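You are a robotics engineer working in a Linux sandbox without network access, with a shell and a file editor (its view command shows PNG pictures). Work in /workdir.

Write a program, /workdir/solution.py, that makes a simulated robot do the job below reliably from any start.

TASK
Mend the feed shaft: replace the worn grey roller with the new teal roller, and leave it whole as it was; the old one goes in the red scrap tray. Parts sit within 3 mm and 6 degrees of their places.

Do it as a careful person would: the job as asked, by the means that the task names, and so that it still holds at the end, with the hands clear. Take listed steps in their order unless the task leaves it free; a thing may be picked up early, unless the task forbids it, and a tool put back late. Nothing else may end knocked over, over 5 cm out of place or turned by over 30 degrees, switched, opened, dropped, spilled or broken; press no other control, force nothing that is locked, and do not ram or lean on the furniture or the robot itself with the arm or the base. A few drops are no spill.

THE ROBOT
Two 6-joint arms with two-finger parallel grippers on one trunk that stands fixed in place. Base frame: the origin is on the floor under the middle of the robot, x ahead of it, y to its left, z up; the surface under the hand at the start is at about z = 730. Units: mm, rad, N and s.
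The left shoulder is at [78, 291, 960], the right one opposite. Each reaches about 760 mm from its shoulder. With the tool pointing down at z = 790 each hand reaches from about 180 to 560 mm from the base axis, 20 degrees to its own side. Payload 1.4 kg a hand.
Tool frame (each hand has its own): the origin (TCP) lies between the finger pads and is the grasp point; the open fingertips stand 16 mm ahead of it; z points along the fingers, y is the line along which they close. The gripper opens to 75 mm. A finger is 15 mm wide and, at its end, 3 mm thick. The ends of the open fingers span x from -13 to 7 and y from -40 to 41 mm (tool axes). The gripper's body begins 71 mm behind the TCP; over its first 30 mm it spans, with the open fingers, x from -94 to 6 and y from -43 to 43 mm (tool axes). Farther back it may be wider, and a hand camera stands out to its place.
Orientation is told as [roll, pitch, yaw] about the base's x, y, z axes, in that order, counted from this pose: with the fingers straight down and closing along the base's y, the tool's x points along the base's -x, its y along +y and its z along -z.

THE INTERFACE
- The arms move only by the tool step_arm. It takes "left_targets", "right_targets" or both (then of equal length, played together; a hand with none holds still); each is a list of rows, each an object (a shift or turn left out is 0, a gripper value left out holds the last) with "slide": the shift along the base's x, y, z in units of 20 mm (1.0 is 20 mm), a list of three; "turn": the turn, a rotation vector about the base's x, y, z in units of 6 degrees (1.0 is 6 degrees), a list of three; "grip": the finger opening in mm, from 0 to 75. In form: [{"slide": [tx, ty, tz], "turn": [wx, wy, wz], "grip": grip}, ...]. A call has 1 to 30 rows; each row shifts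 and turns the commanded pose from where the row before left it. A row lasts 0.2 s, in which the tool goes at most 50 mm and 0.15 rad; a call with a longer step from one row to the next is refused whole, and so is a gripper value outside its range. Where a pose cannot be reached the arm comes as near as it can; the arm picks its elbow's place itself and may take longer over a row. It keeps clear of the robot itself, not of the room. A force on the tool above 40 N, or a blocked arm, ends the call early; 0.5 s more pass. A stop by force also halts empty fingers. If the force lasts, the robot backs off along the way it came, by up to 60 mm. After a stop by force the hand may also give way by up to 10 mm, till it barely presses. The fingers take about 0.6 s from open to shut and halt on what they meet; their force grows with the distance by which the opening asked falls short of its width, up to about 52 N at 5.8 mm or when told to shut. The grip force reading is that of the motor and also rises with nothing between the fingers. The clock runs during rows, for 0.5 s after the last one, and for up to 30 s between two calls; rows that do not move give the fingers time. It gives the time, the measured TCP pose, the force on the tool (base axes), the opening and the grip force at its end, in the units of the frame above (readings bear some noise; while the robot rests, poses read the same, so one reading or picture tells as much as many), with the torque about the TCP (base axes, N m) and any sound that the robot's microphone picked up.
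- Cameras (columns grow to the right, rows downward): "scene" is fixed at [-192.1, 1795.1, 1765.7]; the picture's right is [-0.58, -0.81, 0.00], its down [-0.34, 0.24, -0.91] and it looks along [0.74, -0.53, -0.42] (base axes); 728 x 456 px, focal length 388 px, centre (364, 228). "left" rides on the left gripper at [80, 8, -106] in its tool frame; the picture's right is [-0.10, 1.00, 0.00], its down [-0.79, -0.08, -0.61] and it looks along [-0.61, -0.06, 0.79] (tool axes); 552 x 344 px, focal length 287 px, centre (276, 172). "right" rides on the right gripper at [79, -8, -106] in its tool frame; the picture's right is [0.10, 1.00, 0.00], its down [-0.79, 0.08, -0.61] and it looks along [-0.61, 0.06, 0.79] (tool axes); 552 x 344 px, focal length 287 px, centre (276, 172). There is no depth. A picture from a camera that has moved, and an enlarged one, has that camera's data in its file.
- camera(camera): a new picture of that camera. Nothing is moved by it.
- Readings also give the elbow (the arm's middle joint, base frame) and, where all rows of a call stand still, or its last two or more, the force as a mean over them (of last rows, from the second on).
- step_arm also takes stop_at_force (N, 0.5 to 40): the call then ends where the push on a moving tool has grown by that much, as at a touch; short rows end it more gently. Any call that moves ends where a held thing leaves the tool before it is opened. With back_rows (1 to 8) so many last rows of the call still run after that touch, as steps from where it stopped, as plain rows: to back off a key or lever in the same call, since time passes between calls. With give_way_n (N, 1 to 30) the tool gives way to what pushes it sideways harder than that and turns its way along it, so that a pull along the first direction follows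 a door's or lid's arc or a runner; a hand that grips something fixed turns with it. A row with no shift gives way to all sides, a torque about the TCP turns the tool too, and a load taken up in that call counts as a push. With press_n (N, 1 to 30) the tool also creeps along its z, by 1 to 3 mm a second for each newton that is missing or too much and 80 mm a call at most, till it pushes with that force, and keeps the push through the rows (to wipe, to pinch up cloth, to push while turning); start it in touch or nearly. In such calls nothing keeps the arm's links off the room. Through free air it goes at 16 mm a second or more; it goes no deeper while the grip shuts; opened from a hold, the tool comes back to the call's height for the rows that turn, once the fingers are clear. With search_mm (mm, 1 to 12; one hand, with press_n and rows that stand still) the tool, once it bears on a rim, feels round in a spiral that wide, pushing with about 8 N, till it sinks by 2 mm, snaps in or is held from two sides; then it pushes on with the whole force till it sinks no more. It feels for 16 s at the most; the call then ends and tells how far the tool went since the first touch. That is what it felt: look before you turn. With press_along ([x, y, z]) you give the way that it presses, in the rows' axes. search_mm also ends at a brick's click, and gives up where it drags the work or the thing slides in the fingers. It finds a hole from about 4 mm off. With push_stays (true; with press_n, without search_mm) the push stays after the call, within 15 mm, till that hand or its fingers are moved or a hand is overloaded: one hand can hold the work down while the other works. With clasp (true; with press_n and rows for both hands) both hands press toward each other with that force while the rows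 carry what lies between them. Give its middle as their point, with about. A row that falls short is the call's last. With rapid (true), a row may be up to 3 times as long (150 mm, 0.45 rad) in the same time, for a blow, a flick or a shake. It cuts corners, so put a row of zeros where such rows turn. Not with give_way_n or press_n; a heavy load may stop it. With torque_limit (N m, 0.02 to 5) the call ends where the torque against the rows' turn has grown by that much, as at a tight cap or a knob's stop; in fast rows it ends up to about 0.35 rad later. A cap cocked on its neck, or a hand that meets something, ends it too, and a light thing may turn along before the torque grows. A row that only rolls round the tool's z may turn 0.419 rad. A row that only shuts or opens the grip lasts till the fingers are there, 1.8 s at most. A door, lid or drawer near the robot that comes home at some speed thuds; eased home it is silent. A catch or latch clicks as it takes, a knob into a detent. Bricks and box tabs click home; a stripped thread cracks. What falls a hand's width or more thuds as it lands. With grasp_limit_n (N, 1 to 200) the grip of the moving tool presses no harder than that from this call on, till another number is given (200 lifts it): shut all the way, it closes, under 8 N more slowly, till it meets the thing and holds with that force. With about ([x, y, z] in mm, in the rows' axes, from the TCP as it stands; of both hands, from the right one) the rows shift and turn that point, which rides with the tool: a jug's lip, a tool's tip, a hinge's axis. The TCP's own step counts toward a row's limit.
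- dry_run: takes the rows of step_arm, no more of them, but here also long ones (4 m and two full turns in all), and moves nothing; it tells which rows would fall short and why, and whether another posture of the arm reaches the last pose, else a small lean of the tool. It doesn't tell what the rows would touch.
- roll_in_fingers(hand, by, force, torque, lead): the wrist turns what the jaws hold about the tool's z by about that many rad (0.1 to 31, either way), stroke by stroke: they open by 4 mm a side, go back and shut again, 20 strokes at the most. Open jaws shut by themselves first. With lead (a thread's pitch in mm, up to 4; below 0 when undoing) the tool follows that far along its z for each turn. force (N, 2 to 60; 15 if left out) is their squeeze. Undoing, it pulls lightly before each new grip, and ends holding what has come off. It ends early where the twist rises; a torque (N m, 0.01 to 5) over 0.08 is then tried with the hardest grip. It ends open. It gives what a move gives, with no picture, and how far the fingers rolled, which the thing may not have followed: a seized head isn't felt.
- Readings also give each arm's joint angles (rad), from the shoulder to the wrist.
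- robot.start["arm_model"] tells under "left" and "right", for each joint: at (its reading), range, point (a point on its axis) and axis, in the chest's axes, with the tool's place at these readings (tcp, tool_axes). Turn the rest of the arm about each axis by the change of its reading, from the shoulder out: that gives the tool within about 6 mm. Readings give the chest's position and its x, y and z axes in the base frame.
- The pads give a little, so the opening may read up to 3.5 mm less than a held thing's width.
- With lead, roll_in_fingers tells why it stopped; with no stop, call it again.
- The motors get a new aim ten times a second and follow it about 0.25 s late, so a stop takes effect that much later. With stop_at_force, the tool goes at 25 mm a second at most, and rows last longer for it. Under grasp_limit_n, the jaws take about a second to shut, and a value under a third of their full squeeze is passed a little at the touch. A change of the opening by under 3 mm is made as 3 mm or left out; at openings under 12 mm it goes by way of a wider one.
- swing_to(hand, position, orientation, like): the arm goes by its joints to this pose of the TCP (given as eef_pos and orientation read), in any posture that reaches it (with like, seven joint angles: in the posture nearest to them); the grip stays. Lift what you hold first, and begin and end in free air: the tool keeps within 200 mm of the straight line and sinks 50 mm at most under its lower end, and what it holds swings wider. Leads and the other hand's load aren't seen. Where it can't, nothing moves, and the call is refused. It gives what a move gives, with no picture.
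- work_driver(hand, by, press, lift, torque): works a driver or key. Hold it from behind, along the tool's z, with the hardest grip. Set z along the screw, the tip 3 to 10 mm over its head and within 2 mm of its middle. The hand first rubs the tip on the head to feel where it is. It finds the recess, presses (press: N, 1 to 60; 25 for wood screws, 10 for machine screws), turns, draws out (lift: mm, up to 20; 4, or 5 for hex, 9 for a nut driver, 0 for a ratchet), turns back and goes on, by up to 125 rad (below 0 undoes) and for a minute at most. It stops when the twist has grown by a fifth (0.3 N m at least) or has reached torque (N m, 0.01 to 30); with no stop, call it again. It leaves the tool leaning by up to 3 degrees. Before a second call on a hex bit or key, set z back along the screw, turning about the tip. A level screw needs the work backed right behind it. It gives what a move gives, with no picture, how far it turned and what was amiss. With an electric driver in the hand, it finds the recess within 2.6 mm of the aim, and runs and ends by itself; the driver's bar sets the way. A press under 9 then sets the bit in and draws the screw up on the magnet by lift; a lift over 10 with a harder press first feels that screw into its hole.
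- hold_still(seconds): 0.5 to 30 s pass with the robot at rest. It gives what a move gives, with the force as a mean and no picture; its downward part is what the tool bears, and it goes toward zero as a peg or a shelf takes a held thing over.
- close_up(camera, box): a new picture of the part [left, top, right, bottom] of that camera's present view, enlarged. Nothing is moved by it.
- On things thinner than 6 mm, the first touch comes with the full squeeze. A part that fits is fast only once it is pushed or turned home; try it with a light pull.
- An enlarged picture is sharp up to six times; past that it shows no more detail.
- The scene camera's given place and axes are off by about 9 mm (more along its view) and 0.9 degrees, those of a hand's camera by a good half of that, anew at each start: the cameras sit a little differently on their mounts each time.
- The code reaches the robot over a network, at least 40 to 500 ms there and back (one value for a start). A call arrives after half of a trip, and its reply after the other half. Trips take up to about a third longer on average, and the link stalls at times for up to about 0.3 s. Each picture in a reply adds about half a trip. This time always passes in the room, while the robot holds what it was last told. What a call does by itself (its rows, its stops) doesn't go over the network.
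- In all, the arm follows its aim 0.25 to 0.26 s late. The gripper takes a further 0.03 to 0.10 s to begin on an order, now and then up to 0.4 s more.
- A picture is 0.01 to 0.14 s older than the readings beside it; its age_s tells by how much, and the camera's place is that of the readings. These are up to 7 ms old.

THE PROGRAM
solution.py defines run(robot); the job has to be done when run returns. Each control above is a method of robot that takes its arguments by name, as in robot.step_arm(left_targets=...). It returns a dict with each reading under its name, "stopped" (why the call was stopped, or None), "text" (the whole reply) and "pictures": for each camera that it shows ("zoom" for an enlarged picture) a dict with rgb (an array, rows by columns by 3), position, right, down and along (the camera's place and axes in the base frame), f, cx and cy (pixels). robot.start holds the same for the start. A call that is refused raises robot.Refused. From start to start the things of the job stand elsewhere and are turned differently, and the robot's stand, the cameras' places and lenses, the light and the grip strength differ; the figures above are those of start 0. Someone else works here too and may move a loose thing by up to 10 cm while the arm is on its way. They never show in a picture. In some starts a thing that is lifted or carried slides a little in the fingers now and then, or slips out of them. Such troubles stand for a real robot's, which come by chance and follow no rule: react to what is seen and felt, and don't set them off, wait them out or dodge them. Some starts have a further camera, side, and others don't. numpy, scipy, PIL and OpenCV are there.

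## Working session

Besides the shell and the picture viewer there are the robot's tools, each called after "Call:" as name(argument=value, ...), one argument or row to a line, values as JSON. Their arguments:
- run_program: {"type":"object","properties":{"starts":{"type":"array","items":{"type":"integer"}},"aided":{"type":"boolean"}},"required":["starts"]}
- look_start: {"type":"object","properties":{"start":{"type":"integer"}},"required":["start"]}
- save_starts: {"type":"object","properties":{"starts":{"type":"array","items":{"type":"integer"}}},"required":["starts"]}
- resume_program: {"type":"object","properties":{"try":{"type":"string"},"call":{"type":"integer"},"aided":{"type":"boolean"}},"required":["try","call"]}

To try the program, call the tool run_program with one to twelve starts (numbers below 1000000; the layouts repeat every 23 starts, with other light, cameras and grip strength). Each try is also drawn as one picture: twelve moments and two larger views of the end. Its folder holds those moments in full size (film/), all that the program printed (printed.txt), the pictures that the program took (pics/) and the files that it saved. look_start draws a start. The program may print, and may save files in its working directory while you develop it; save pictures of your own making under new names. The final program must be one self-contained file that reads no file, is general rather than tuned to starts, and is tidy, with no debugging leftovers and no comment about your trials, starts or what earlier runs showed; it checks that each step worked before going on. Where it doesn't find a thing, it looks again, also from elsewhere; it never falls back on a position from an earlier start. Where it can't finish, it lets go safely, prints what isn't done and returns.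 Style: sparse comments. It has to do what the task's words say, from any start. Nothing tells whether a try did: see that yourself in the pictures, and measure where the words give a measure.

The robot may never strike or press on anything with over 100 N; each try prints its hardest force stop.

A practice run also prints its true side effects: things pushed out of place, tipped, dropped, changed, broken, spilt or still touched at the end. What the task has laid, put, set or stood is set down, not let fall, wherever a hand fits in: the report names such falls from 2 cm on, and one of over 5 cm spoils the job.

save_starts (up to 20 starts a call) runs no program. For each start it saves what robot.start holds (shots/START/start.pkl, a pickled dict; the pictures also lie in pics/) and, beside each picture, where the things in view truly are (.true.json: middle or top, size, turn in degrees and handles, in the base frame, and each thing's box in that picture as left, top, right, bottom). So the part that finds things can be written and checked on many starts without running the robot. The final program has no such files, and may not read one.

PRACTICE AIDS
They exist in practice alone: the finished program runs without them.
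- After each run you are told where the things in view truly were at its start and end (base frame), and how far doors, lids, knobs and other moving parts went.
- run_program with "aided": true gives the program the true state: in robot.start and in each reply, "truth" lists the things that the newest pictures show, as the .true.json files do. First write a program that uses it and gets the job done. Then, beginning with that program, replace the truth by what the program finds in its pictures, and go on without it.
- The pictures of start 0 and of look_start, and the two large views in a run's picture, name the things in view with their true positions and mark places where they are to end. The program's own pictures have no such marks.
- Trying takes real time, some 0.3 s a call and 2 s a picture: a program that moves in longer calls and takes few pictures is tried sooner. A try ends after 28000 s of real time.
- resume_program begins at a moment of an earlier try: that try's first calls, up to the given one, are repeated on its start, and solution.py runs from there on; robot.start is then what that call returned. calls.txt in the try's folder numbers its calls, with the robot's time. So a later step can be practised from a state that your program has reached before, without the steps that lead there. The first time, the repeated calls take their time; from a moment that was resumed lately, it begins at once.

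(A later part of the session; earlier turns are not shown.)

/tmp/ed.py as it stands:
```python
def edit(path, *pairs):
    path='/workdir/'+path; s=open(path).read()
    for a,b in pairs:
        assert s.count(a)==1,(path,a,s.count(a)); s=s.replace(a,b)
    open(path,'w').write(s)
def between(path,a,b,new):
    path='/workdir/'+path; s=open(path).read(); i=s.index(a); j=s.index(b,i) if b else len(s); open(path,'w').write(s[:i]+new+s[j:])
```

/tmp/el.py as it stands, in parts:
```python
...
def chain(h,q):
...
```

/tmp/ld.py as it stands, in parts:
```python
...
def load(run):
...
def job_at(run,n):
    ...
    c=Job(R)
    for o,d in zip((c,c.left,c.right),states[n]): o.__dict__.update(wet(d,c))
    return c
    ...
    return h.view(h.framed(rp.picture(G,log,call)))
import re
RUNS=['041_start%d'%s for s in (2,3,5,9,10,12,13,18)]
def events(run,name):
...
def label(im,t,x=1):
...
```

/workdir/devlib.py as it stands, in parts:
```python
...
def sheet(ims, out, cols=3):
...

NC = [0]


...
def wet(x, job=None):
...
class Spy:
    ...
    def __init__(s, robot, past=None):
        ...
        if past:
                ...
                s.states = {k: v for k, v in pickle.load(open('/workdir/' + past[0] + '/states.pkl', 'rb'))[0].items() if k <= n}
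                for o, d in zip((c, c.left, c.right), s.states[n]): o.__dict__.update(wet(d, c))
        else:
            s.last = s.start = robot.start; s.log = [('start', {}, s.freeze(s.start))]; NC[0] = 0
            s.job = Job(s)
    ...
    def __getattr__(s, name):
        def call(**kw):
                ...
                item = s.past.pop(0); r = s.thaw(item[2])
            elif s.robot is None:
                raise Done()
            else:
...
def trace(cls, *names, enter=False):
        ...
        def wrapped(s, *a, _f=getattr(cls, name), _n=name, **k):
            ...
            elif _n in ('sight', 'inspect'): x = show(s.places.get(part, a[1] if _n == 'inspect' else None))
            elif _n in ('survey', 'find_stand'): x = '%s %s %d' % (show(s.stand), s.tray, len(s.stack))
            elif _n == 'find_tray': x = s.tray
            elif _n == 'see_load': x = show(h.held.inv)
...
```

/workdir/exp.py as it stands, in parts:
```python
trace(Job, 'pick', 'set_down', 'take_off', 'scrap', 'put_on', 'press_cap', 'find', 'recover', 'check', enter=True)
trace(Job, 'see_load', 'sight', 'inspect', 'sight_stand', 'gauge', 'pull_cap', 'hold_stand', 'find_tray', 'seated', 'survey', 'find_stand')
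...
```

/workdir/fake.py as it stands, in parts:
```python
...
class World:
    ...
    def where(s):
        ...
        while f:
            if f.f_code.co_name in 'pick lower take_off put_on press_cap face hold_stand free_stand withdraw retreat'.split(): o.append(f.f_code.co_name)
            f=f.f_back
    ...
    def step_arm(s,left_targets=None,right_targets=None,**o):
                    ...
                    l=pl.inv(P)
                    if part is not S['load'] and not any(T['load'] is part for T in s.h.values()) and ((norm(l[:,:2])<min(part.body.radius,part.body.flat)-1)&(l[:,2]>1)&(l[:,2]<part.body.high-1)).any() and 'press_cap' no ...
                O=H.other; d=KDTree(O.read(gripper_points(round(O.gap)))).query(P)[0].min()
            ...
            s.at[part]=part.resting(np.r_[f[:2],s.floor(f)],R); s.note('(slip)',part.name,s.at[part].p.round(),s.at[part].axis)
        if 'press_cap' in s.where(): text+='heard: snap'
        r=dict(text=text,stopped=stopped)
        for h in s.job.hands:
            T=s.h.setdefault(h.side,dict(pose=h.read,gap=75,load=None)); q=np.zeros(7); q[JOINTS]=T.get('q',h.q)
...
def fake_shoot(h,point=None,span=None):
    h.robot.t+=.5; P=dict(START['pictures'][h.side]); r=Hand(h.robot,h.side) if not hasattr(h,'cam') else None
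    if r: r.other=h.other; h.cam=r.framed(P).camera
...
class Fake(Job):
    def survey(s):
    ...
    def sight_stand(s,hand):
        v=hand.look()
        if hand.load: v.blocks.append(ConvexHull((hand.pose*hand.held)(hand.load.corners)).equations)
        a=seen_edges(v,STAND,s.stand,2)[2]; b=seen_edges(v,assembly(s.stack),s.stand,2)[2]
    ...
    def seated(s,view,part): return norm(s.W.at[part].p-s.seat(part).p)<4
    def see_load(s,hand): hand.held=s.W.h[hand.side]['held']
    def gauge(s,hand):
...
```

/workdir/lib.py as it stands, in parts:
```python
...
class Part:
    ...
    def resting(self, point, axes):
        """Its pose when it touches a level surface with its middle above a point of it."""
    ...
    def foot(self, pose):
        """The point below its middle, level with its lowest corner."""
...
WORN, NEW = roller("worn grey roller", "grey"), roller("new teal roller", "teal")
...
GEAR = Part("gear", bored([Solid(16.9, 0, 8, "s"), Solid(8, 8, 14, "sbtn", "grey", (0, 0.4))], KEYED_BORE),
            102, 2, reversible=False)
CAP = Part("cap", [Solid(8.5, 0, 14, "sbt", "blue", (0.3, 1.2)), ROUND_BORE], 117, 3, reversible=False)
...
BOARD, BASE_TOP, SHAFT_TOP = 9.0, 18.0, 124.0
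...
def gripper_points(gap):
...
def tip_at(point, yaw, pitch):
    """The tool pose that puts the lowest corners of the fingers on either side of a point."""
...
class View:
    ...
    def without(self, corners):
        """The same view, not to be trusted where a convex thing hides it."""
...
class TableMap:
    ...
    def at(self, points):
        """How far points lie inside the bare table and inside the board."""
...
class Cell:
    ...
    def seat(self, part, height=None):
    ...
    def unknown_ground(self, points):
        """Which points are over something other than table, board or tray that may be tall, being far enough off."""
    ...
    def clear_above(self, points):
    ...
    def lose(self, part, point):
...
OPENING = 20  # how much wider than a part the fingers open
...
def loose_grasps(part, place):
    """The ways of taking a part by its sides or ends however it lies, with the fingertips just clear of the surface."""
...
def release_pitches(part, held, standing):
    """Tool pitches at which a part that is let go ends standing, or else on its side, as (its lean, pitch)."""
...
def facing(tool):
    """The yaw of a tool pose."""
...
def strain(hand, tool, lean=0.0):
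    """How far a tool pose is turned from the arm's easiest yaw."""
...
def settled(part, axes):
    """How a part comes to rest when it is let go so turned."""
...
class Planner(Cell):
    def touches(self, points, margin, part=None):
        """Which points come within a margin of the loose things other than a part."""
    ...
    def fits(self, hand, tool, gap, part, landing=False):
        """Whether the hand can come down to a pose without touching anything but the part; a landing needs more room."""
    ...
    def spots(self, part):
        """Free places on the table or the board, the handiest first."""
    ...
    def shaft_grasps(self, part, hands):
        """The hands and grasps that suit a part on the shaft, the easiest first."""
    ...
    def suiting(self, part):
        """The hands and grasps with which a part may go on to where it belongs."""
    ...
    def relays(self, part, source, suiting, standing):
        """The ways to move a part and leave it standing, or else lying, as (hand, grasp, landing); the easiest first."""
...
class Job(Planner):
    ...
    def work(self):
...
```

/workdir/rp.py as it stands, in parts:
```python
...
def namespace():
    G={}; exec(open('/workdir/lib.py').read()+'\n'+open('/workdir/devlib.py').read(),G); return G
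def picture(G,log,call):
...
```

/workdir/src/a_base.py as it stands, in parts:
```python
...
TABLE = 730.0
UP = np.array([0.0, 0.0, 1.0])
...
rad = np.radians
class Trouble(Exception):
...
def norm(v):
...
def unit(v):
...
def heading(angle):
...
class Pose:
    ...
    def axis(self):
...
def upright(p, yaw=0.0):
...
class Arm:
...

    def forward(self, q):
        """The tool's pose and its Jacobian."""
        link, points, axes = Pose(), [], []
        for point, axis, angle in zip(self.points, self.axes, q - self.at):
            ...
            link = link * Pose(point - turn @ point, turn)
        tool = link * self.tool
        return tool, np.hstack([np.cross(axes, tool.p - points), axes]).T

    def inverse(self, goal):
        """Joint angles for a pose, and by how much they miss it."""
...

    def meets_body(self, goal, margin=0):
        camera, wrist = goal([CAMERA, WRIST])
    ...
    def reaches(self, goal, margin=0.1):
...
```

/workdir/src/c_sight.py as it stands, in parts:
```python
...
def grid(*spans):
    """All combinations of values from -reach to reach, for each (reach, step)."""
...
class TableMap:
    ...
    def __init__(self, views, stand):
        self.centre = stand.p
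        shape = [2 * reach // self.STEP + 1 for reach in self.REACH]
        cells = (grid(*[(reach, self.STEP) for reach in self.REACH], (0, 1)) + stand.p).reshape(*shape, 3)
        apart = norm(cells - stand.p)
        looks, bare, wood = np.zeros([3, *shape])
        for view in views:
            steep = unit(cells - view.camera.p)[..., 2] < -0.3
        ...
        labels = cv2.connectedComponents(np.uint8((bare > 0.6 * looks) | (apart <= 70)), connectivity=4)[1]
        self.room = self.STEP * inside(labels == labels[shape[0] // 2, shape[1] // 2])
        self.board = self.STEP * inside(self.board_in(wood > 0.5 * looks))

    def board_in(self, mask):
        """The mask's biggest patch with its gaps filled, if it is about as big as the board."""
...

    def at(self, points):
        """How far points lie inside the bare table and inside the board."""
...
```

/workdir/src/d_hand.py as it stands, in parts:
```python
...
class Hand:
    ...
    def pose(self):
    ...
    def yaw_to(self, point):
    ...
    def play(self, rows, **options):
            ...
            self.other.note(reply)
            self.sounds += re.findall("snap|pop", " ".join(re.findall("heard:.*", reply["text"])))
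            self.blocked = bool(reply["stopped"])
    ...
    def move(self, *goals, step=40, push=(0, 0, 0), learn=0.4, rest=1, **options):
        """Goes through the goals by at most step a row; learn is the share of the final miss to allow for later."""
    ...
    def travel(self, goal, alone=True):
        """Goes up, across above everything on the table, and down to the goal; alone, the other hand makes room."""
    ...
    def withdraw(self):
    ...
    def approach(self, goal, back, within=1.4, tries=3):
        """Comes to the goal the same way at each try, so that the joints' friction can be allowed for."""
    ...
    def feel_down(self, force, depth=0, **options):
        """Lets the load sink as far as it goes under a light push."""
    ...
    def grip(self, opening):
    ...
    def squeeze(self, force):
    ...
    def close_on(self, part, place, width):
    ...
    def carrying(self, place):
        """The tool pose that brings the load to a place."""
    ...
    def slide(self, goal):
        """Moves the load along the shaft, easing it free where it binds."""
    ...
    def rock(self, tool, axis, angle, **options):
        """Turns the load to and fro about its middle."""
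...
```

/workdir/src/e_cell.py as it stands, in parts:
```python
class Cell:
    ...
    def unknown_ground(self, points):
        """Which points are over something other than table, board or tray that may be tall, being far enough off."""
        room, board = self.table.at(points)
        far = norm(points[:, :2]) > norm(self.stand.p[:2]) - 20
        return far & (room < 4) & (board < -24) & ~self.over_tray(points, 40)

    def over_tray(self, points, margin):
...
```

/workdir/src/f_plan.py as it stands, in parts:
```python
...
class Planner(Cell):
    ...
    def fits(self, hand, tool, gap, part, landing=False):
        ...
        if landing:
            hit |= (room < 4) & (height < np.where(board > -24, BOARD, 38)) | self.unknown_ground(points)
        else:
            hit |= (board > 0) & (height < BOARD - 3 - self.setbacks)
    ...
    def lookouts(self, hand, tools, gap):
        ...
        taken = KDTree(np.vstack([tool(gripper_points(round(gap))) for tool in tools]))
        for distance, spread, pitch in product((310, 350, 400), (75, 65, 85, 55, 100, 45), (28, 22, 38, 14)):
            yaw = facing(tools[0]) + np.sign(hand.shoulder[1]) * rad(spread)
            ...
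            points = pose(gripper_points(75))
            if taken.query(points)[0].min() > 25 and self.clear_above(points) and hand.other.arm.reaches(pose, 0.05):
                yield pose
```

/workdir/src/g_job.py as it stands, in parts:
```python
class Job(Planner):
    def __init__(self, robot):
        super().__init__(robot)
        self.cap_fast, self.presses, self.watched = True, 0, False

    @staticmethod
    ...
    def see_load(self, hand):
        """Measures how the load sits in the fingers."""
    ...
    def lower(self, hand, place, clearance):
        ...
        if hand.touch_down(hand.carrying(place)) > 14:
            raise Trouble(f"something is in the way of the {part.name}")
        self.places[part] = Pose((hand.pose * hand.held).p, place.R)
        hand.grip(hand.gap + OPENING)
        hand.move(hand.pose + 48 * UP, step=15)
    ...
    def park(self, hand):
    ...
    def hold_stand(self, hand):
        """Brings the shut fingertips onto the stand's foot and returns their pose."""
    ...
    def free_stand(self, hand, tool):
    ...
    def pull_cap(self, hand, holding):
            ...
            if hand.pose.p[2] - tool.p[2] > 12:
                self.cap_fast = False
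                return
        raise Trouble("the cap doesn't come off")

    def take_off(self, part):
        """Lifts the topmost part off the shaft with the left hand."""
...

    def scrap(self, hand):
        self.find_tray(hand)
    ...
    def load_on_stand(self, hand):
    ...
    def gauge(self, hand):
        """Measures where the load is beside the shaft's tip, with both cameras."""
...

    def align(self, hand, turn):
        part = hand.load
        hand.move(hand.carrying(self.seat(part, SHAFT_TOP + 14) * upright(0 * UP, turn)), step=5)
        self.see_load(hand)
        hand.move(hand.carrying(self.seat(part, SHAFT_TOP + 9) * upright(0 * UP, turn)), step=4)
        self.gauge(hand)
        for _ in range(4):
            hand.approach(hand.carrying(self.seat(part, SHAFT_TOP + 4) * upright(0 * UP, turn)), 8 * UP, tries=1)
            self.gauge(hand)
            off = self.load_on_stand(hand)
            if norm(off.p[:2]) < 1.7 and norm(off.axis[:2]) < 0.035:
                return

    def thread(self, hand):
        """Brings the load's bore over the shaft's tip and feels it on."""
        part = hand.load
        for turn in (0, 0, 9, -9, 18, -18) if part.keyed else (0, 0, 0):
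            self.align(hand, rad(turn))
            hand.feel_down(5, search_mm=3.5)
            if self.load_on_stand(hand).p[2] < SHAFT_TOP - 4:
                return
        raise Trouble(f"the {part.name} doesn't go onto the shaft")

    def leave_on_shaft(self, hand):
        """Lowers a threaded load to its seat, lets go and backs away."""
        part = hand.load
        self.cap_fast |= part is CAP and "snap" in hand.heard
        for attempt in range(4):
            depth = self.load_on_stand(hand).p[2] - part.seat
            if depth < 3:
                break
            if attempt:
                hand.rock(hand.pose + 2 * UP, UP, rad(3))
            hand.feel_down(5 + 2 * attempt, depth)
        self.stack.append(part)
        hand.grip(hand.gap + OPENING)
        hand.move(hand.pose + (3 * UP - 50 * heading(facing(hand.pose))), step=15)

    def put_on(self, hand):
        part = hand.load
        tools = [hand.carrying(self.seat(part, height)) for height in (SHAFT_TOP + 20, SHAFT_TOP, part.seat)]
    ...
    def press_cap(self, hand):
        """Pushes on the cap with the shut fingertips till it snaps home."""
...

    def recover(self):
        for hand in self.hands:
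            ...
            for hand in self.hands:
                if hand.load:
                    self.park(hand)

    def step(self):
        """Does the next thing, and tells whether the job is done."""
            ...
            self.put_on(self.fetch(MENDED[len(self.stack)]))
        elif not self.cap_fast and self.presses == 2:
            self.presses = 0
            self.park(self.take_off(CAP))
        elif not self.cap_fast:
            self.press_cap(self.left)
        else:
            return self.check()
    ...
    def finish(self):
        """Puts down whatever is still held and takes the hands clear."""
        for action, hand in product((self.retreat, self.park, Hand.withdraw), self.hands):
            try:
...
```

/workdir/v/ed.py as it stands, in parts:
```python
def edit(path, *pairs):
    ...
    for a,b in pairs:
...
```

```bash
cd /workdir; cat > /tmp/e1.py <<'EOF'
exec(open('/tmp/ed.py').read())
edit('src/d_hand.py',('''re.findall("snap|pop", " ".join(re.findall("heard:.*", reply["text"])))''','''[sound for sound in reply.get("heard", "").split(", ") if sound in ("snap", "pop")]'''))
edit('src/a_base.py',('import re\n',''))
edit('src/g_job.py',
('''        self.cap_fast, self.presses, self.watched = True, 0, False
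''','''        self.watched = False
'''),
('''            raise Trouble(f"something is in the way of the {part.name}")
        self.places[part] = Pose((hand.pose * hand.held).p, place.R)
''','''            self.avoided.append(place(part.middle))
            raise Trouble(f"something is in the way of the {part.name}")
        self.places[part] = part.resting(part.foot(hand.pose * hand.held), settled(part, place.R))
'''),
('''                self.cap_fast = False
                return
''','''                return self.sounds.append("pop")
'''))
between('src/g_job.py','    def take_off(self','    def scrap(self','''    def reach_for(self, part):
        """Brings the left hand's open fingers up to the topmost part on the shaft, and returns their grasp."""
        for hand, grasp in self.shaft_grasps(part, [self.left]):
            hand.grip(grasp.width + OPENING)
            tool = self.seat(part) * grasp.tool
            hand.travel(tool - 50 * heading(facing(tool)))
            self.sight_stand(hand)
            return grasp
        raise Trouble("the shaft is out of reach")

    def take_hold(self, part, grasp):
        tool = self.seat(part) * grasp.tool
        self.left.approach(tool, -12 * heading(facing(tool)))
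        self.left.close_on(part, self.seat(part), grasp.width)
        self.stack.pop()

    def take_off(self, part):
        """Lifts the topmost part off the shaft with the left hand; for the cap, the right one holds the stand down."""
        hand, grasp = self.left, self.reach_for(part)
        if part is CAP:
            holding = self.hold_stand(hand.other)
            self.sight_stand(hand)
            self.take_hold(part, grasp)
            self.pull_cap(hand, holding)
            hand.move(hand.carrying(self.seat(part, SHAFT_TOP + 35)), step=10)
            self.free_stand(hand.other, holding)
        else:
            self.take_hold(part, grasp)
            hand.slide(hand.carrying(self.seat(part, SHAFT_TOP + 12)))
            hand.move(hand.carrying(self.seat(part, SHAFT_TOP + 35)), step=10)
        return hand

''')
between('src/g_job.py','    def align(self','    def recover(self','''    def align(self, hand, turn):
        """Brings the load's bore over the shaft's tip."""
        def above(height):
            return hand.carrying(self.seat(hand.load, SHAFT_TOP + height) * upright(0 * UP, turn))

        hand.move(hand.pose + UP * max(SHAFT_TOP + 8 - self.load_on_stand(hand).p[2], 0), above(14), step=5)
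        self.see_load(hand)
        hand.move(above(9), step=4)
        self.gauge(hand)
        for _ in range(4):
            hand.approach(above(4), 8 * UP, tries=1)
            self.gauge(hand)
            off = self.load_on_stand(hand)
            if norm(off.p[:2]) < 1.7 and norm(off.axis[:2]) < 0.035:
                return

    def threaded(self, hand):
        """Whether the shaft is in the load's bore; the cap goes on so little that only sight can tell."""
        if hand.load is CAP:
            self.see_load(hand)
            self.gauge(hand)
        aside, height = (3, CAP.seat + 4.5) if hand.load is CAP else (8, SHAFT_TOP - 12)
        off = self.load_on_stand(hand).p
        return norm(off[:2]) < aside and off[2] < height

    def thread(self, hand):
        part = hand.load
        for turn in (0, 0, 9, -9, 18, -18) if part.keyed else (0, 0, 0):
            self.align(hand, rad(turn))
            hand.feel_down(5, search_mm=3.5)
            if self.threaded(hand):
                return
        raise Trouble(f"the {part.name} doesn't go onto the shaft")

    def push_cap(self, hand, tool, most):
        """Pushes ever harder till the cap snaps home, then works it round in case it is down but cocked."""
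        pushes = [(force, 0 * UP) for force in range(4, most + 1, 4)]
        pushes += [(12, 3 * heading(facing(tool) + way)) for way in rad([0, 90, 180, 270, 0])]
        for force, aside in pushes:
            if not self.cap_fast and hand.pose.p[2] > tool.p[2] - 18:
                hand.move(tool + (aside - force / 8 * UP), push=-force * UP, step=3, learn=0, rest=2)
        hand.move(hand.pose + 3 * UP, step=3, learn=0)

    def sink(self, hand):
        """Lowers a threaded load to its seat; where it binds, a lighter grip lets it line up with the shaft."""
        for attempt in range(4):
            depth = self.load_on_stand(hand).p[2] - hand.load.seat
            if depth < 3:
                return
            if attempt:
                hand.squeeze(20)
                hand.rock(hand.carrying(self.seat(hand.load, hand.load.seat + depth + 2)), UP, rad(3))
            hand.feel_down(5 + attempt, depth)

    def leave_on_shaft(self, hand):
        """Seats a threaded load, lets go, backs away and looks whether it sits as it should."""
        part = hand.load
        if part is CAP:
            self.push_cap(hand, hand.carrying(self.seat(part)), 24)
        else:
            self.sink(hand)
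        self.lose(part, self.stand.p)
        hand.grip(hand.gap + OPENING)
        hand.move(hand.pose + (3 * UP - 50 * heading(facing(hand.pose))), step=15)
        if not self.seated(self.sight_stand(hand), part):
            raise Trouble(f"the {part.name} isn't on its seat")
        self.stack.append(part)

    def watch(self, hand, lookout):
        try:
            hand.travel(lookout, alone=False)
        except Trouble:
            return False
        self.sight_stand(hand)
        return True

    def put_on(self, hand):
        tools = [hand.carrying(self.seat(hand.load, height)) for height in (SHAFT_TOP + 28, SHAFT_TOP, hand.load.seat)]
        hand.travel(tools[0])
        hand.other.grip(75)
        lookouts = islice(self.lookouts(hand, tools, hand.gap + OPENING), 3)
        self.watched = any(self.watch(hand.other, lookout) for lookout in lookouts)
        if not self.watched:
            hand.other.withdraw()
        self.thread(hand)
        self.leave_on_shaft(hand)

    def press_on_top(self):
        hand, top = self.left, (CAP.seat + CAP.length + 2) * UP
        yaw = hand.yaw_to(self.stand.p)
        pitch = next((pitch for pitch in rad([15, 22, 30]) if hand.arm.reaches(tip_at(self.stand(top + 50 * UP), yaw, pitch))),
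                     rad(36))
        hand.travel(tip_at(self.stand(top + 25 * UP), yaw, pitch) - 25 * heading(yaw))
        hand.grip(0)
        self.sight_stand(hand)
        tool = tip_at(self.stand(top), yaw, pitch) + 0.5 * heading(yaw)
        hand.approach(tool + 3 * UP, 9 * UP)
        self.push_cap(hand, tool, 36)
        hand.move(tool + 2 * UP, tool + 25 * UP, step=5)
        hand.grip(75)

    def press_by_sides(self):
        self.take_hold(CAP, self.reach_for(CAP))
        self.leave_on_shaft(self.left)

    def fasten_cap(self):
        for press in (self.press_on_top, self.press_by_sides) * 2:
            if not self.cap_fast:
                press()
        if not self.cap_fast:
            self.take_off(CAP)
            raise Trouble("the cap doesn't snap home")

    def retreat(self, hand):
        """Gets the hand clear of whatever it was at; a load on the shaft stays there."""
        if hand.lost_load:
            self.lose(hand.load, hand.pose.p)
            hand.load = None
        if hand.load and (self.cap_fast if hand.load is CAP else self.threaded(hand)):
            self.leave_on_shaft(hand)
        tool = hand.pose
        if not hand.load and self.stand and norm((tool.p - self.stand.p)[:2]) < 45 and tool.p[2] < TABLE + 145:
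            hand.move(tool + 4 * UP, tool + (10 * UP - 60 * unit(tool.axis * [1, 1, 0])), step=8, learn=0)
        hand.move(hand.pose + UP * max(TABLE + 185 - hand.pose.p[2], 0), step=15, learn=0)
        if not hand.load:
            hand.grip(75)

''')
edit('src/g_job.py',
('''                if hand.load:
                    self.park(hand)

    def step''','''                if part := hand.load:
                    self.park(hand)
                    if part is GEAR:
                        self.lose(GEAR, self.places[GEAR].p)  # its key is to be found anew

    def step'''),
('''        elif not self.cap_fast and self.presses == 2:
            self.presses = 0
            self.park(self.take_off(CAP))
        elif not self.cap_fast:
            self.press_cap(self.left)
''','''        elif not self.cap_fast:
            self.fasten_cap()
'''),
('''(self.retreat, self.park, Hand.withdraw), self.hands''','''(self.retreat, self.park) * 3 + (Hand.withdraw,), self.hands'''))
edit('devlib.py',("'press_cap', 'find'","'press_on_top', 'press_by_sides', 'push_cap', 'find'"),("'survey', 'find_stand')\ntrace(Hand","'survey', 'find_stand', 'threaded', 'watch')\ntrace(Hand"))
edit('fake.py',("take_off put_on press_cap face","take_off put_on press_on_top push_cap face"),
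("'press_cap' not in s.where()","'press_on_top' not in s.where()"),
("""        if 'press_cap' in s.where(): text+='heard: snap'
        r=dict(text=text,stopped=stopped)""","""        r=dict(text=text,stopped=stopped)
        if s.opt.get('snap','push_cap') in s.where() and 'push_cap' in s.where(): r['heard']='snap'"""),
("hand.held=s.W.h[hand.side]['held']","hand.seen=hand.held=s.W.h[hand.side]['held']"),
("Hand(h.robot,h.side) if","Hand(h.robot,h.side,[]) if"),
("v.blocks.append(ConvexHull((hand.pose*hand.held)(hand.load.corners)).equations)","v=v.without((hand.pose*hand.held)(hand.load.corners))"))
EOF
python3 /tmp/e1.py; ./build.sh; sed -i "s/    for o,d in zip((c,c.left,c.right),states\[n\]): o.__dict__.update(wet(d,c))/    for o,d in zip((c,c.left,c.right),states[n]): o.__dict__.update({k:v for k,v in wet(d,c).items() if k!='squeeze'})/" /tmp/ld.py; python3 /tmp/el.py
```

```text
['pop', 'thud, thud']
start2 156 @215 3.9/4.8 cc280 277 205 
start3 153 @283 2.8/3.9 cc296 236 283 
start5 119 @202 3.9/2.6 cc295 256 239 
start9 98 @253 3.9/2.3 cc318 193 257 MEET | 98 @249 3.9/2.3 cc319 194 258 MEET | 98 @250 3.9/2.3 cc318 193 257 MEET | 98 @253 3.9/2.3 cc318 193 257 MEET
start10 128 @48 5.9/3.9 cc265 150 218 
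start12 146 @48 5.9/3.9 cc292 176 246 
start13 145 @241 2.8/3.9 cc283 227 272 
start18 126 @190 3.3/2.4 cc292 223 218 
[[  59.78  300.12  919.2 ]
 [  79.29  304.29  960.1 ]
 [  22.25  292.05 1217.55]
 [ 268.55  344.92 1204.47]
 [ 317.12  355.35 1136.83]
 [ 284.19  346.29 1096.34]
 [ 246.8   344.71 1049.19]]Traceback (most recent call last):
  File "/tmp/e1.py", line 198, in <module>
    edit('devlib.py',("'press_cap', 'find'","'press_on_top', 'press_by_sides', 'push_cap', 'find'"),("'survey', 'find_stand')\ntrace(Hand","'survey', 'find_stand', 'threaded', 'watch')\ntrace(Hand"))
    ~~~~^^^^^^^^^^^^^^^^^^^^^^^^^^^^^^^^^^^^^^^^^^^^^^^^^^^^^^^^^^^^^^^^^^^^^^^^^^^^^^^^^^^^^^^^^^^^^^^^^^^^^^^^^^^^^^^^^^^^^^^^^^^^^^^^^^^^^^^^^^^^^^^^^^^^^^^^^^^^^^^^^^^^^^^^^^^^^^^^^^^^^^^^^^^^^^^
  File "<string>", line 4, in edit
AssertionError: ('/workdir/devlib.py', "'press_cap', 'find'", 0)
```

```bash
cd /workdir; python3 - <<'EOF'
s=open('/tmp/e1.py').read(); i=s.index("edit('devlib.py'")
s="exec(open('/tmp/ed.py').read())\n"+s[i:].replace('''("'press_cap', 'find'","'press_on_top', 'press_by_sides', 'push_cap', 'find'")''','''("'press_cap', 'find', ","'press_on_top', 'press_by_sides', 'push_cap', 'find', ")''')
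open('/tmp/e2.py','w').write(s)
EOF
grep -n "^trace" devlib.py; cat exp.py
```

```text
trace(Job, 'pick', 'set_down', 'take_off', 'scrap', 'put_on', 'press_cap', 'find', 'recover', 'check', enter=True)
trace(Job, 'see_load', 'sight', 'inspect', 'sight_stand', 'gauge', 'pull_cap', 'hold_stand', 'find_tray', 'seated', 'survey', 'find_stand')
trace(Hand, 'touch_down', 'close_on', 'feel_down')


def body(c):
    c.work(); c.finish(); say('undone', list(c.left_undone()), 'setbacks', c.setbacks)


run = recorded(body)
```

```bash
cd /workdir; cat > /tmp/e1.py <<'EOF'
exec(open('/tmp/ed.py').read())
edit('exp_main.py',("'press_cap', 'find'","'press_on_top', 'press_by_sides', 'push_cap', 'find'"),("'survey', 'find_stand')\ntrace(Hand","'survey', 'find_stand', 'threaded', 'watch')\ntrace(Hand"))
edit('devlib.py',("o.__dict__.update(wet(d, c))\n","o.__dict__.update(wet(d, c))\n                c.left.sounds = c.right.sounds = c.sounds\n"),
("            elif s.robot is None:\n","            elif s.robot is None or NC[0] > MOST[0]:\n"),("NC = [0]\n","NC, MOST = [0], [560]\n"))
s=open('/tmp/e2.py').read(); exec(s[s.index("edit('fake.py'"):])
edit('src/a_base.py',
('''    def forward(self, q):
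        """The tool's pose and its Jacobian."""
        link''','''    def chain(self, q):
        """The tool's pose, and the places and directions of the joints' axes."""
        link'''),
('''        tool = link * self.tool
        return tool, np.hstack([np.cross(axes, tool.p - points), axes]).T
''','''        return link * self.tool, points, axes

    def forward(self, q):
        """The tool's pose and its Jacobian."""
        tool, points, axes = self.chain(q)
        return tool, np.hstack([np.cross(axes, tool.p - points), axes]).T
'''),
('''    def meets_body(self''','''    def skeleton(self, goal):
        """Points along the arm's links when the tool is at the goal."""
        joints = [*self.chain(self.inverse(goal)[0])[1], goal(-90 * UP)]
        return np.linspace(joints[:-1], joints[1:], 12).reshape(-1, 3)

    def meets_body(self'''))
edit('src/f_plan.py',
('''        for distance, spread, pitch in product((310''','''        links, arm = KDTree(np.vstack([hand.arm.skeleton(tool) for tool in tools])), hand.other.arm
        for distance, spread, pitch in product((310'''),
('''            if taken.query(points)[0].min() > 25 and self.clear_above(points) and hand.other.arm.reaches(pose, 0.05):
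''','''            if (taken.query(points)[0].min() > 25 and self.clear_above(points) and arm.reaches(pose, 0.05)
                    and links.query(arm.skeleton(pose))[0].min() > 125):
'''))
EOF
python3 /tmp/e1.py; cp exp_main.py exp.py; ./build.sh; /tmp/fk.sh 0-9 10-19
```

```text
0 ok picks 10 calls 200 t 390 cpu 9 
1 ok picks 11 calls 214 t 416 cpu 12 
2 ok picks 11 calls 213 t 417 cpu 12 HIT leaflet right @pick<pick
3 ok picks 11 calls 213 t 415 cpu 12 
4 ok picks 11 calls 214 t 422 cpu 12 
5 ok picks 11 calls 213 t 417 cpu 11 
6 ok picks 10 calls 201 t 394 cpu 9 
7 ok picks 11 calls 214 t 426 cpu 11 
8 ok picks 11 calls 214 t 421 cpu 11 
9 ok picks 11 calls 231 t 462 cpu 35 Setback: the new teal roller is out of reach*3
10 ok picks 11 calls 214 t 422 cpu 12 
11 ok picks 11 calls 213 t 415 cpu 11 
12 ok picks 11 calls 215 t 418 cpu 11 
13 ok picks 11 calls 219 t 434 cpu 21 Setback: the new teal roller is out of reach
14 ok picks 10 calls 200 t 396 cpu 10 
15 ok picks 11 calls 214 t 426 cpu 13 
16 ok picks 11 calls 214 t 418 cpu 11 
17 ok picks 11 calls 214 t 414 cpu 10 
18 ok picks 10 calls 201 t 396 cpu 10 
19 ok picks 10 calls 200 t 390 cpu 9 
```

```bash
cd /workdir; cat > /tmp/d1.py <<'EOF'
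import sys; sys.argv=['x']
exec(open('/workdir/fake.py').read().split("if __name__")[0])
for n in (2,9,13):
    W=World(n,{}); j=W.job=Fake(W); j.W=W; j.survey(); pl=W.at[NEW]; j.places[NEW]=pl; h=j.right
    print(n,pl.p,np.degrees(pl.yaw),np.degrees(h.yaw_to(pl.p)),norm((pl.p-h.shoulder)[:2]))
    for g in loose_grasps(NEW,pl):
        t=pl*g.tool
        if strain(h,t)<rad(80) and h.arm.reaches(t,0):
            P=t(gripper_points(round(g.width+20))); room,board=j.table.at(P)
            print('  face %.0f pitch %.0f skew %.1f elbow %.2f %.2f'%(np.degrees(facing(t)),np.degrees(np.arccos(-t.axis[2])),g.skew,h.arm.inverse(t)[0][2],h.arm.inverse(t+60*UP)[0][2]),j.fits(h,t,g.width+20,NEW),'unk',(j.unknown_ground(P)&(norm(P[:,:2])>norm(t.p[:2])+70)).sum(),'rel',len(release_pitches(NEW,g.tool.inv,True)))
EOF
python3 /tmp/d1.py; python3 fake.py 2 9 v 2>&1 | tail -30
```

```text
2 [602. -52. 739.] 29.999999999999996 24.59589463788682 596.0852371934739
  face 30 pitch 52 skew 0.0 elbow 1.56 1.55 True unk 0 rel 4
  face 30 pitch 45 skew 0.0 elbow 1.40 1.37 True unk 0 rel 3
  face 30 pitch 36 skew 0.0 elbow 1.13 1.07 True unk 0 rel 1
  face 30 pitch 25 skew 0.0 elbow 0.49 0.06 False unk 1 rel 1
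  face 40 pitch 52 skew 0.0 elbow 1.53 1.51 True unk 0 rel 4
  face 40 pitch 45 skew 0.0 elbow 1.37 1.34 True unk 0 rel 3
  face 40 pitch 36 skew 0.0 elbow 1.10 1.03 True unk 0 rel 1
  face 50 pitch 52 skew 0.0 elbow 1.46 1.44 True unk 0 rel 4
  face 50 pitch 45 skew 0.0 elbow 1.30 1.27 True unk 0 rel 3
  face 50 pitch 36 skew 0.0 elbow 1.03 0.96 True unk 0 rel 1
  face 60 pitch 52 skew 0.6 elbow 1.35 1.33 True unk 0 rel 4
  face 60 pitch 45 skew 0.6 elbow 1.19 1.15 True unk 0 rel 3
  face 60 pitch 36 skew 0.6 elbow 0.92 0.83 False unk 17 rel 1
  face 70 pitch 52 skew 0.6 elbow 1.19 1.16 True unk 0 rel 4
  face 70 pitch 45 skew 0.6 elbow 1.03 0.97 True unk 0 rel 3
  face 70 pitch 36 skew 0.6 elbow 0.74 0.61 False unk 20 rel 1
  face 80 pitch 52 skew 0.6 elbow 0.94 0.89 True unk 0 rel 4
  face 80 pitch 45 skew 0.6 elbow 0.77 0.68 True unk 0 rel 3
  face -40 pitch 52 skew 0.6 elbow 0.48 0.24 False unk 0 rel 4
  face -30 pitch 52 skew 0.6 elbow 0.97 0.92 True unk 0 rel 4
  face -30 pitch 45 skew 0.6 elbow 0.80 0.72 True unk 0 rel 3
  face -20 pitch 52 skew 0.6 elbow 1.20 1.18 False unk 0 rel 4
  face -20 pitch 45 skew 0.6 elbow 1.05 0.99 True unk 0 rel 3
  face -20 pitch 36 skew 0.6 elbow 0.76 0.64 True unk 0 rel 1
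  face -10 pitch 52 skew 0.6 elbow 1.36 1.34 False unk 0 rel 4
  face -10 pitch 45 skew 0.6 elbow 1.20 1.16 False unk 0 rel 3
  face -10 pitch 36 skew 0.6 elbow 0.93 0.84 False unk 0 rel 1
  face -0 pitch 52 skew 0.6 elbow 1.46 1.45 False unk 0 rel 4
  face -0 pitch 45 skew 0.6 elbow 1.31 1.27 False unk 0 rel 3
  face -0 pitch 36 skew 0.6 elbow 1.04 0.96 False unk 0 rel 1
  face 10 pitch 52 skew 0.0 elbow 1.53 1.52 False unk 0 rel 4
  face 10 pitch 45 skew 0.0 elbow 1.37 1.34 False unk 0 rel 3
  face 10 pitch 36 skew 0.0 elbow 1.10 1.04 False unk 0 rel 1
  face 20 pitch 52 skew 0.0 elbow 1.56 1.55 False unk 0 rel 4
  face 20 pitch 45 skew 0.0 elbow 1.40 1.37 False unk 0 rel 3
  face 20 pitch 36 skew 0.0 elbow 1.13 1.07 True unk 0 rel 1
  face 20 pitch 25 skew 0.0 elbow 0.49 0.06 False unk 0 rel 1
9 [ 645. -122.  739.] 66.0 16.932579451923484 611.5101062124811
  face 66 pitch 52 skew 0.0 elbow 0.96 0.92 True unk 0 rel 4
  face 66 pitch 45 skew 0.0 elbow 0.75 0.66 True unk 0 rel 3
  face 76 pitch 52 skew 0.0 elbow 0.51 0.35 False unk 0 rel 4
  face -34 pitch 52 skew 0.6 elbow 0.93 0.89 True unk 0 rel 4
  face -34 pitch 45 skew 0.6 elbow 0.73 0.63 True unk 0 rel 3
  face -24 pitch 52 skew 0.0 elbow 1.17 1.14 True unk 0 rel 4
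  face -24 pitch 45 skew 0.0 elbow 0.99 0.94 True unk 0 rel 3
  face -24 pitch 36 skew 0.0 elbow 0.63 0.46 False unk 0 rel 1
  face -14 pitch 52 skew 0.6 elbow 1.30 1.29 True unk 0 rel 4
  face -14 pitch 45 skew 0.6 elbow 1.13 1.09 True unk 0 rel 3
  face -14 pitch 36 skew 0.6 elbow 0.81 0.71 True unk 0 rel 1
  face -4 pitch 52 skew 0.6 elbow 1.39 1.38 True unk 0 rel 4
  face -4 pitch 45 skew 0.6 elbow 1.22 1.19 True unk 0 rel 3
  face -4 pitch 36 skew 0.6 elbow 0.91 0.83 True unk 0 rel 1
  face 6 pitch 52 skew 0.6 elbow 1.45 1.43 True unk 0 rel 4
  face 6 pitch 45 skew 0.6 elbow 1.27 1.24 True unk 0 rel 3
  face 6 pitch 36 skew 0.6 elbow 0.96 0.89 True unk 0 rel 1
  face 16 pitch 52 skew 0.6 elbow 1.46 1.45 True unk 0 rel 4
  face 16 pitch 45 skew 0.6 elbow 1.29 1.26 True unk 0 rel 3
  face 16 pitch 36 skew 0.6 elbow 0.98 0.91 True unk 0 rel 1
  face 26 pitch 52 skew 0.6 elbow 1.45 1.44 True unk 0 rel 4
  face 26 pitch 45 skew 0.6 elbow 1.28 1.25 True unk 0 rel 3
  face 26 pitch 36 skew 0.6 elbow 0.97 0.90 True unk 0 rel 1
  face 36 pitch 52 skew 0.6 elbow 1.40 1.39 True unk 0 rel 4
  face 36 pitch 45 skew 0.6 elbow 1.23 1.19 True unk 0 rel 3
  face 36 pitch 36 skew 0.6 elbow 0.91 0.83 True unk 0 rel 1
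  face 46 pitch 52 skew 0.0 elbow 1.31 1.29 True unk 0 rel 4
  face 46 pitch 45 skew 0.0 elbow 1.14 1.10 True unk 0 rel 3
  face 46 pitch 36 skew 0.0 elbow 0.81 0.71 True unk 0 rel 1
  face 56 pitch 52 skew 0.0 elbow 1.17 1.15 True unk 0 rel 4
  face 56 pitch 45 skew 0.0 elbow 0.99 0.94 True unk 0 rel 3
  face 56 pitch 36 skew 0.0 elbow 0.62 0.44 False unk 0 rel 1
13 [ 624. -154.  739.] 117.0 14.522820131289063 582.6158339763862
  face -53 pitch 52 skew 0.0 elbow 0.52 0.33 False unk 0 rel 4
  face -43 pitch 52 skew 0.0 elbow 1.01 0.96 True unk 0 rel 4
  face -43 pitch 45 skew 0.0 elbow 0.87 0.79 True unk 0 rel 3
  face -43 pitch 36 skew 0.0 elbow 0.61 0.39 False unk 0 rel 1
  face -33 pitch 52 skew 0.6 elbow 1.25 1.22 True unk 0 rel 4
  face -33 pitch 45 skew 0.6 elbow 1.11 1.06 True unk 0 rel 3
  face -33 pitch 36 skew 0.6 elbow 0.87 0.78 True unk 0 rel 1
  face -23 pitch 52 skew 0.6 elbow 1.42 1.39 True unk 0 rel 4
  face -23 pitch 45 skew 0.6 elbow 1.27 1.23 True unk 0 rel 3
  face -23 pitch 36 skew 0.6 elbow 1.03 0.96 True unk 0 rel 1
  face -23 pitch 25 skew 0.6 elbow 0.48 0.45 False unk 0 rel 1
  face -13 pitch 52 skew 0.6 elbow 1.53 1.51 True unk 0 rel 4
  face -13 pitch 45 skew 0.6 elbow 1.38 1.35 True unk 0 rel 3
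  face -13 pitch 36 skew 0.6 elbow 1.14 1.07 True unk 0 rel 1
  face -13 pitch 25 skew 0.6 elbow 0.64 0.42 False unk 0 rel 1
  face -3 pitch 52 skew 0.6 elbow 1.60 1.59 True unk 0 rel 4
  face -3 pitch 45 skew 0.6 elbow 1.45 1.42 True unk 0 rel 3
  face -3 pitch 36 skew 0.6 elbow 1.21 1.15 True unk 0 rel 1
  face -3 pitch 25 skew 0.6 elbow 0.72 0.56 True unk 0 rel 1
  face 7 pitch 52 skew 0.6 elbow 1.64 1.63 True unk 0 rel 4
  face 7 pitch 45 skew 0.6 elbow 1.49 1.46 True unk 0 rel 3
  face 7 pitch 36 skew 0.6 elbow 1.24 1.19 True unk 0 rel 1
  face 7 pitch 25 skew 0.6 elbow 0.76 0.62 True unk 0 rel 1
  face 17 pitch 52 skew 0.6 elbow 1.65 1.63 True unk 0 rel 4
  face 17 pitch 45 skew 0.6 elbow 1.50 1.47 True unk 0 rel 3
  face 17 pitch 36 skew 0.6 elbow 1.25 1.19 True unk 0 rel 1
  face 17 pitch 25 skew 0.6 elbow 0.76 0.62 True unk 0 rel 1
  face 27 pitch 52 skew 0.0 elbow 1.62 1.60 True unk 0 rel 4
  face 27 pitch 45 skew 0.0 elbow 1.47 1.44 True unk 0 rel 3
  face 27 pitch 36 skew 0.0 elbow 1.22 1.16 True unk 0 rel 1
  face 27 pitch 25 skew 0.0 elbow 0.73 0.57 True unk 0 rel 1
  face 37 pitch 52 skew 0.6 elbow 1.56 1.55 True unk 0 rel 4
  face 37 pitch 45 skew 0.6 elbow 1.41 1.38 True unk 0 rel 3
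  face 37 pitch 36 skew 0.6 elbow 1.16 1.10 True unk 0 rel 1
  face 37 pitch 25 skew 0.6 elbow 0.66 0.46 False unk 0 rel 1
  face 47 pitch 52 skew 0.6 elbow 1.47 1.45 True unk 0 rel 4
  face 47 pitch 45 skew 0.6 elbow 1.33 1.29 True unk 0 rel 3
  face 47 pitch 36 skew 0.6 elbow 1.08 1.01 True unk 0 rel 1
  face 47 pitch 25 skew 0.6 elbow 0.55 0.31 False unk 0 rel 1
  face 57 pitch 52 skew 0.6 elbow 1.34 1.31 True unk 0 rel 4
  face 57 pitch 45 skew 0.6 elbow 1.20 1.15 True unk 0 rel 3
  face 57 pitch 36 skew 0.6 elbow 0.95 0.87 True unk 0 rel 1
  face 67 pitch 52 skew 0.6 elbow 1.14 1.11 True unk 0 rel 4
  face 67 pitch 45 skew 0.6 elbow 1.00 0.94 True unk 0 rel 3
  face 67 pitch 36 skew 0.6 elbow 0.76 0.64 True unk 0 rel 1
  face 77 pitch 52 skew 0.6 elbow 0.82 0.76 True unk 0 rel 4
  face 77 pitch 45 skew 0.6 elbow 0.68 0.56 True unk 0 rel 3
Traceback (most recent call last):
  File "/workdir/fake.py", line 164, in <module>
    for n in range(int(b[0]),int(b[-1])+1): one(n,opt)
                                            ~~~^^^^^^^
  File "/workdir/fake.py", line 155, in one
    try: j.work(); j.finish()
         ~~~~~~^^
  File "<string>", line 1871, in work
  File "<string>", line 1835, in step
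  File "<string>", line 1575, in park
  File "/workdir/fake.py", line 144, in set_down
    if 'v' in s.W.opt and s.W.opt['drop']=='#': print('   down',place.p,place.axis,'pitch %.0f facing %.0f'%tuple(np.degrees([np.arcsin(-t.R[2,0]),facing(t)])))
                          ~~~~~~~^^^^^^^^
KeyError: 'drop'
```

```bash
cd /workdir; cat > /tmp/d1.py <<'EOF'
import sys; sys.argv=['x']
exec(open('/workdir/fake.py').read().split("if __name__")[0])
class Stop(BaseException): pass
for n in (9,13):
    W=World(n,{}); j=W.job=Fake(W); j.W=W
    def pr(s,part): raise Stop
    old=Planner.plan_relay; Planner.plan_relay=pr
    try: j.work()
    except Stop: pass
    Planner.plan_relay=old
    sp=j.spots(NEW); print(n,'stand',j.stand.p,len(sp),sp[:30:2,:2].round().tolist(),{k.name[:4]:v.p[:2].round().tolist() for k,v in j.places.items()})
    su=j.suiting(NEW); print([(h.side[0],round(np.degrees(facing(g.tool)))) for h,g in su])
    for sb in (0,1,2,3):
        j.setbacks=sb; print(sb,[len(list(islice(j.relays(NEW,j.places[NEW],su,st),50))) for st in (True,False)],len(j.spots(NEW)))
EOF
python3 /tmp/d1.py; sed -i "s/s.W.opt\['drop'\]=='#'/s.W.opt.get('drop','#')=='#'/g" fake.py
```

```text
9 stand [442.  64. 730.] 80 [[470.0, -20.0], [470.0, -34.0], [484.0, -34.0], [442.0, -34.0], [456.0, -48.0], [414.0, 246.0], [400.0, 274.0], [582.0, -118.0], [596.0, -104.0], [582.0, -132.0], [582.0, -104.0], [554.0, -132.0], [568.0, -146.0], [596.0, -90.0], [554.0, -118.0]] {'new ': [645.0, -122.0], 'cap': [456.0, 162.0], 'gear': [344.0, 316.0], 'feed': [358.0, 92.0], 'spac': [400.0, 162.0], 'worn': [304.0, 193.0]}
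[('r', -158), ('r', -169), ('l', 90), ('l', -202), ('r', -180), ('l', -191), ('r', -90)]
0 [0, 0] 80
1 [0, 0] 80
2 [3, 0] 84
3 [5, 0] 85
13 stand [440.  51. 730.] 123 [[468.0, -33.0], [454.0, -47.0], [468.0, -61.0], [468.0, -75.0], [384.0, 247.0], [370.0, 247.0], [370.0, 233.0], [398.0, 261.0], [356.0, 261.0], [384.0, 275.0], [356.0, 233.0], [342.0, 275.0], [342.0, 303.0], [580.0, -159.0], [328.0, 303.0]] {'new ': [624.0, -154.0], 'cap': [454.0, 149.0], 'gear': [412.0, 191.0], 'feed': [342.0, 65.0], 'spac': [384.0, 121.0], 'worn': [285.0, 161.0]}
[('r', -202), ('r', -191), ('r', -180), ('l', 90), ('r', -169), ('l', 22), ('l', 11)]
0 [0, 0] 123
1 [0, 0] 124
2 [0, 0] 125
3 [0, 0] 126
```

```bash
cd /workdir; cat >> /tmp/d1.py <<'EOF'
    j.setbacks=0
    from collections import Counter
    C=Counter(); f0=Planner.fits
    def fits(s,hand,tool,gap,part,landing=False):
        r=f0(s,hand,tool,gap,part,landing)
        if landing:
            points=tool(gripper_points(round(gap))); height=points[:,2]-TABLE; room,board=s.table.at(points); margin=12; apart=norm((points-s.stand.p)[:,:2])-margin
            why=[k for k,v in dict(strain=strain(hand,tool)>rad(80),low=(height<-4).any(),stand=((apart<22)&(height<152)|(apart<46)&(height<32)).any(),parts=s.touches(points,margin,part).any(),room=((room<4)&(height<np.where(board>-24,BOARD,38))).any(),unk=s.unknown_ground(points).any(),reach=not hand.arm.reaches(tool,.14),up=not hand.arm.reaches(tool+60*UP,.09)).items() if v]
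            C[(hand.side[0],*(tool.p[:2]/50).round()*50,round(np.degrees(np.arcsin(-tool.R[2,0]))),*why)]+=1
        return r
    Planner.fits=fits; list(islice(j.relays(NEW,j.places[NEW],su,True),50)); Planner.fits=f0
    print(sum(C.values())); [print('   ',*k,v) for k,v in C.most_common(12)]
EOF
sed -i 's/for sb in (0,1,2,3)/for sb in ()/' /tmp/d1.py; python3 /tmp/d1.py | cut -c1-150
```

```text
9 stand [442.  64. 730.] 80 [[470.0, -20.0], [470.0, -34.0], [484.0, -34.0], [442.0, -34.0], [456.0, -48.0], [414.0, 246.0], [400.0, 274.0], [582.0, -
[('r', -158), ('r', -169), ('l', 90), ('l', -202), ('r', -180), ('l', -191), ('r', -90)]
2688
    r 600.0 -200.0 44 room unk 110
    r 600.0 -100.0 38 unk 110
    r 600.0 -200.0 38 unk 110
    r 600.0 -100.0 44 room unk 108
    r 600.0 -150.0 44 room unk 88
    r 600.0 -150.0 38 unk 88
    r 450.0 -50.0 44 room unk 78
    r 450.0 -50.0 38 room unk 64
    r 600.0 -100.0 52 room unk 55
    r 600.0 -100.0 50 room unk 55
    r 600.0 -200.0 45 room unk 55
    r 600.0 -200.0 52 room unk 55
13 stand [440.  51. 730.] 123 [[468.0, -33.0], [454.0, -47.0], [468.0, -61.0], [468.0, -75.0], [384.0, 247.0], [370.0, 247.0], [370.0, 233.0], [398.0,
[('r', -202), ('r', -191), ('r', -180), ('l', 90), ('r', -169), ('l', 22), ('l', 11)]
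4876
    r 350.0 250.0 44 parts room 130
    r 650.0 -200.0 38 unk 104
    r 650.0 -200.0 44 room unk 98
    r 350.0 250.0 38 parts room 95
    r 550.0 -150.0 44 room unk 84
    r 550.0 -150.0 38 unk 82
    r 550.0 -200.0 44 room unk 78
    r 600.0 -200.0 44 room unk 78
    r 550.0 -200.0 38 unk 78
    r 600.0 -200.0 38 unk 78
    r 600.0 -150.0 38 unk 74
    r 350.0 300.0 38 parts room unk reach up 74
```

```bash
cd /workdir; cat > /tmp/e1.py <<'EOF'
exec(open('/tmp/ed.py').read())
edit('src/c_sight.py',
('''        shape = [2 * reach // self.STEP + 1 for reach in self.REACH]
        cells = (grid(*[(reach, self.STEP) for reach in self.REACH], (0, 1)) + stand.p).reshape(*shape, 3)
        apart = norm(cells - stand.p)
        looks, bare, wood = np.zeros([3, *shape])
''','''        cells = self.cells()
        apart = norm(cells - stand.p)
        looks, bare, wood = np.zeros([3, *apart.shape])
'''),
('labels[shape[0] // 2, shape[1] // 2]','labels[self.index(stand.p)]'),
('''    def board_in(self''','''    def cells(self):
        cells = grid(*[(reach, self.STEP) for reach in self.REACH], (0, 1)) + self.centre
        return cells.reshape(2 * self.REACH[0] // self.STEP + 1, -1, 3)

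    def board_in(self'''))
between('src/c_sight.py','    def at(self, points)',None,'''    def index(self, points):
        index = np.clip((points - self.centre)[..., :2] + self.REACH, 0, 2 * np.array(self.REACH)) / self.STEP
        return tuple(np.moveaxis(np.round(index).astype(int), -1, 0))

    def at(self, points):
        """How far points lie inside the bare table and inside the board."""
        index = self.index(points)
        return self.room[index], self.board[index]

    @cached_property
    def foreign(self):
        """The cells that are neither table nor board, nor the open floor on the robot's side of them."""
        cells = self.cells()
        before = np.max([self.at(cells * share) for share in np.linspace(0.4, 0.97, 20)], (0, 1))
        return (self.room < 4) & (self.board < -24) & (before > 8)
''')
edit('src/e_cell.py',
('''        room, board = self.table.at(points)
        far = norm(points[:, :2]) > norm(self.stand.p[:2]) - 20
        return far & (room < 4) & (board < -24) & ~self.over_tray(points, 40)
''','''        far = norm(points[:, :2]) > norm(self.stand.p[:2]) - 20
        return far & self.table.foreign[self.table.index(points)] & ~self.over_tray(points, 40)
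'''))
edit('src/f_plan.py',
('''            hit |= (room < 4) & (height < np.where(board > -24, BOARD, 38)) | self.unknown_ground(points)
''','''            hit |= (room < 4) & (board > -24) & (height < BOARD) | self.unknown_ground(points)
            hit |= self.table.foreign[self.table.index(points)] & (height < 38)
'''))
EOF
python3 /tmp/e1.py; ./build.sh;  /tmp/fk.sh "2 9 13 18 0 21-25" "26-35"; cat > /tmp/d2.py <<'EOF'
exec(open('/tmp/ld.py').read())
ims=[]
for run in RUNS:
    c=job_at(run,100); m=c.table; C=m.cells(); u=c.unknown_ground(C.reshape(-1,3)).reshape(m.room.shape)
    im=np.zeros(m.room.shape+(3,),'u1'); im[m.room>0]=200; im[m.board>0]=(60,160,220); im[m.foreign]=(120,60,0); im[u]=(0,0,160); im[c.over_tray(C,0)]//=2
    ims.append(label(cv2.resize(im[::-1,::-1],None,fx=1.4,fy=1.4),run[9:]))
sheet(ims,'/workdir/v/a.png',4)
EOF
python3 /tmp/d2.py
```

```text
2 ok picks 11 calls 213 t 419 cpu 12 HIT leaflet right @pick<pick
9 ok picks 11 calls 213 t 418 cpu 11 
13 ok picks 11 calls 213 t 420 cpu 11 
18 ok picks 10 calls 201 t 394 cpu 9 
0 ok picks 10 calls 200 t 390 cpu 9 
21 UNDONE picks 0 calls 90 t 166 cpu 4 Setback: the shaft is out of reach*12
22 ok picks 10 calls 201 t 397 cpu 9 
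23 ok picks 10 calls 201 t 387 cpu 9 
24 ok picks 10 calls 201 t 394 cpu 10 
25 ok picks 11 calls 214 t 421 cpu 12 
26 UNDONE picks 5 calls 171 t 327 cpu 12 Setback: the new teal roller is out of reach*12
27 ok picks 10 calls 200 t 387 cpu 9 
28 ok picks 11 calls 213 t 421 cpu 11 
29 UNDONE picks 5 calls 171 t 328 cpu 12 Setback: the new teal roller is out of reach*12
30 ok picks 11 calls 214 t 422 cpu 12 
31 ok picks 11 calls 214 t 422 cpu 12 
32 ok picks 11 calls 212 t 420 cpu 11 HIT leaflet right @put_on
33 ok picks 10 calls 201 t 397 cpu 10 
34 ok picks 11 calls 213 t 419 cpu 12 
35 ok picks 10 calls 200 t 398 cpu 9 
```

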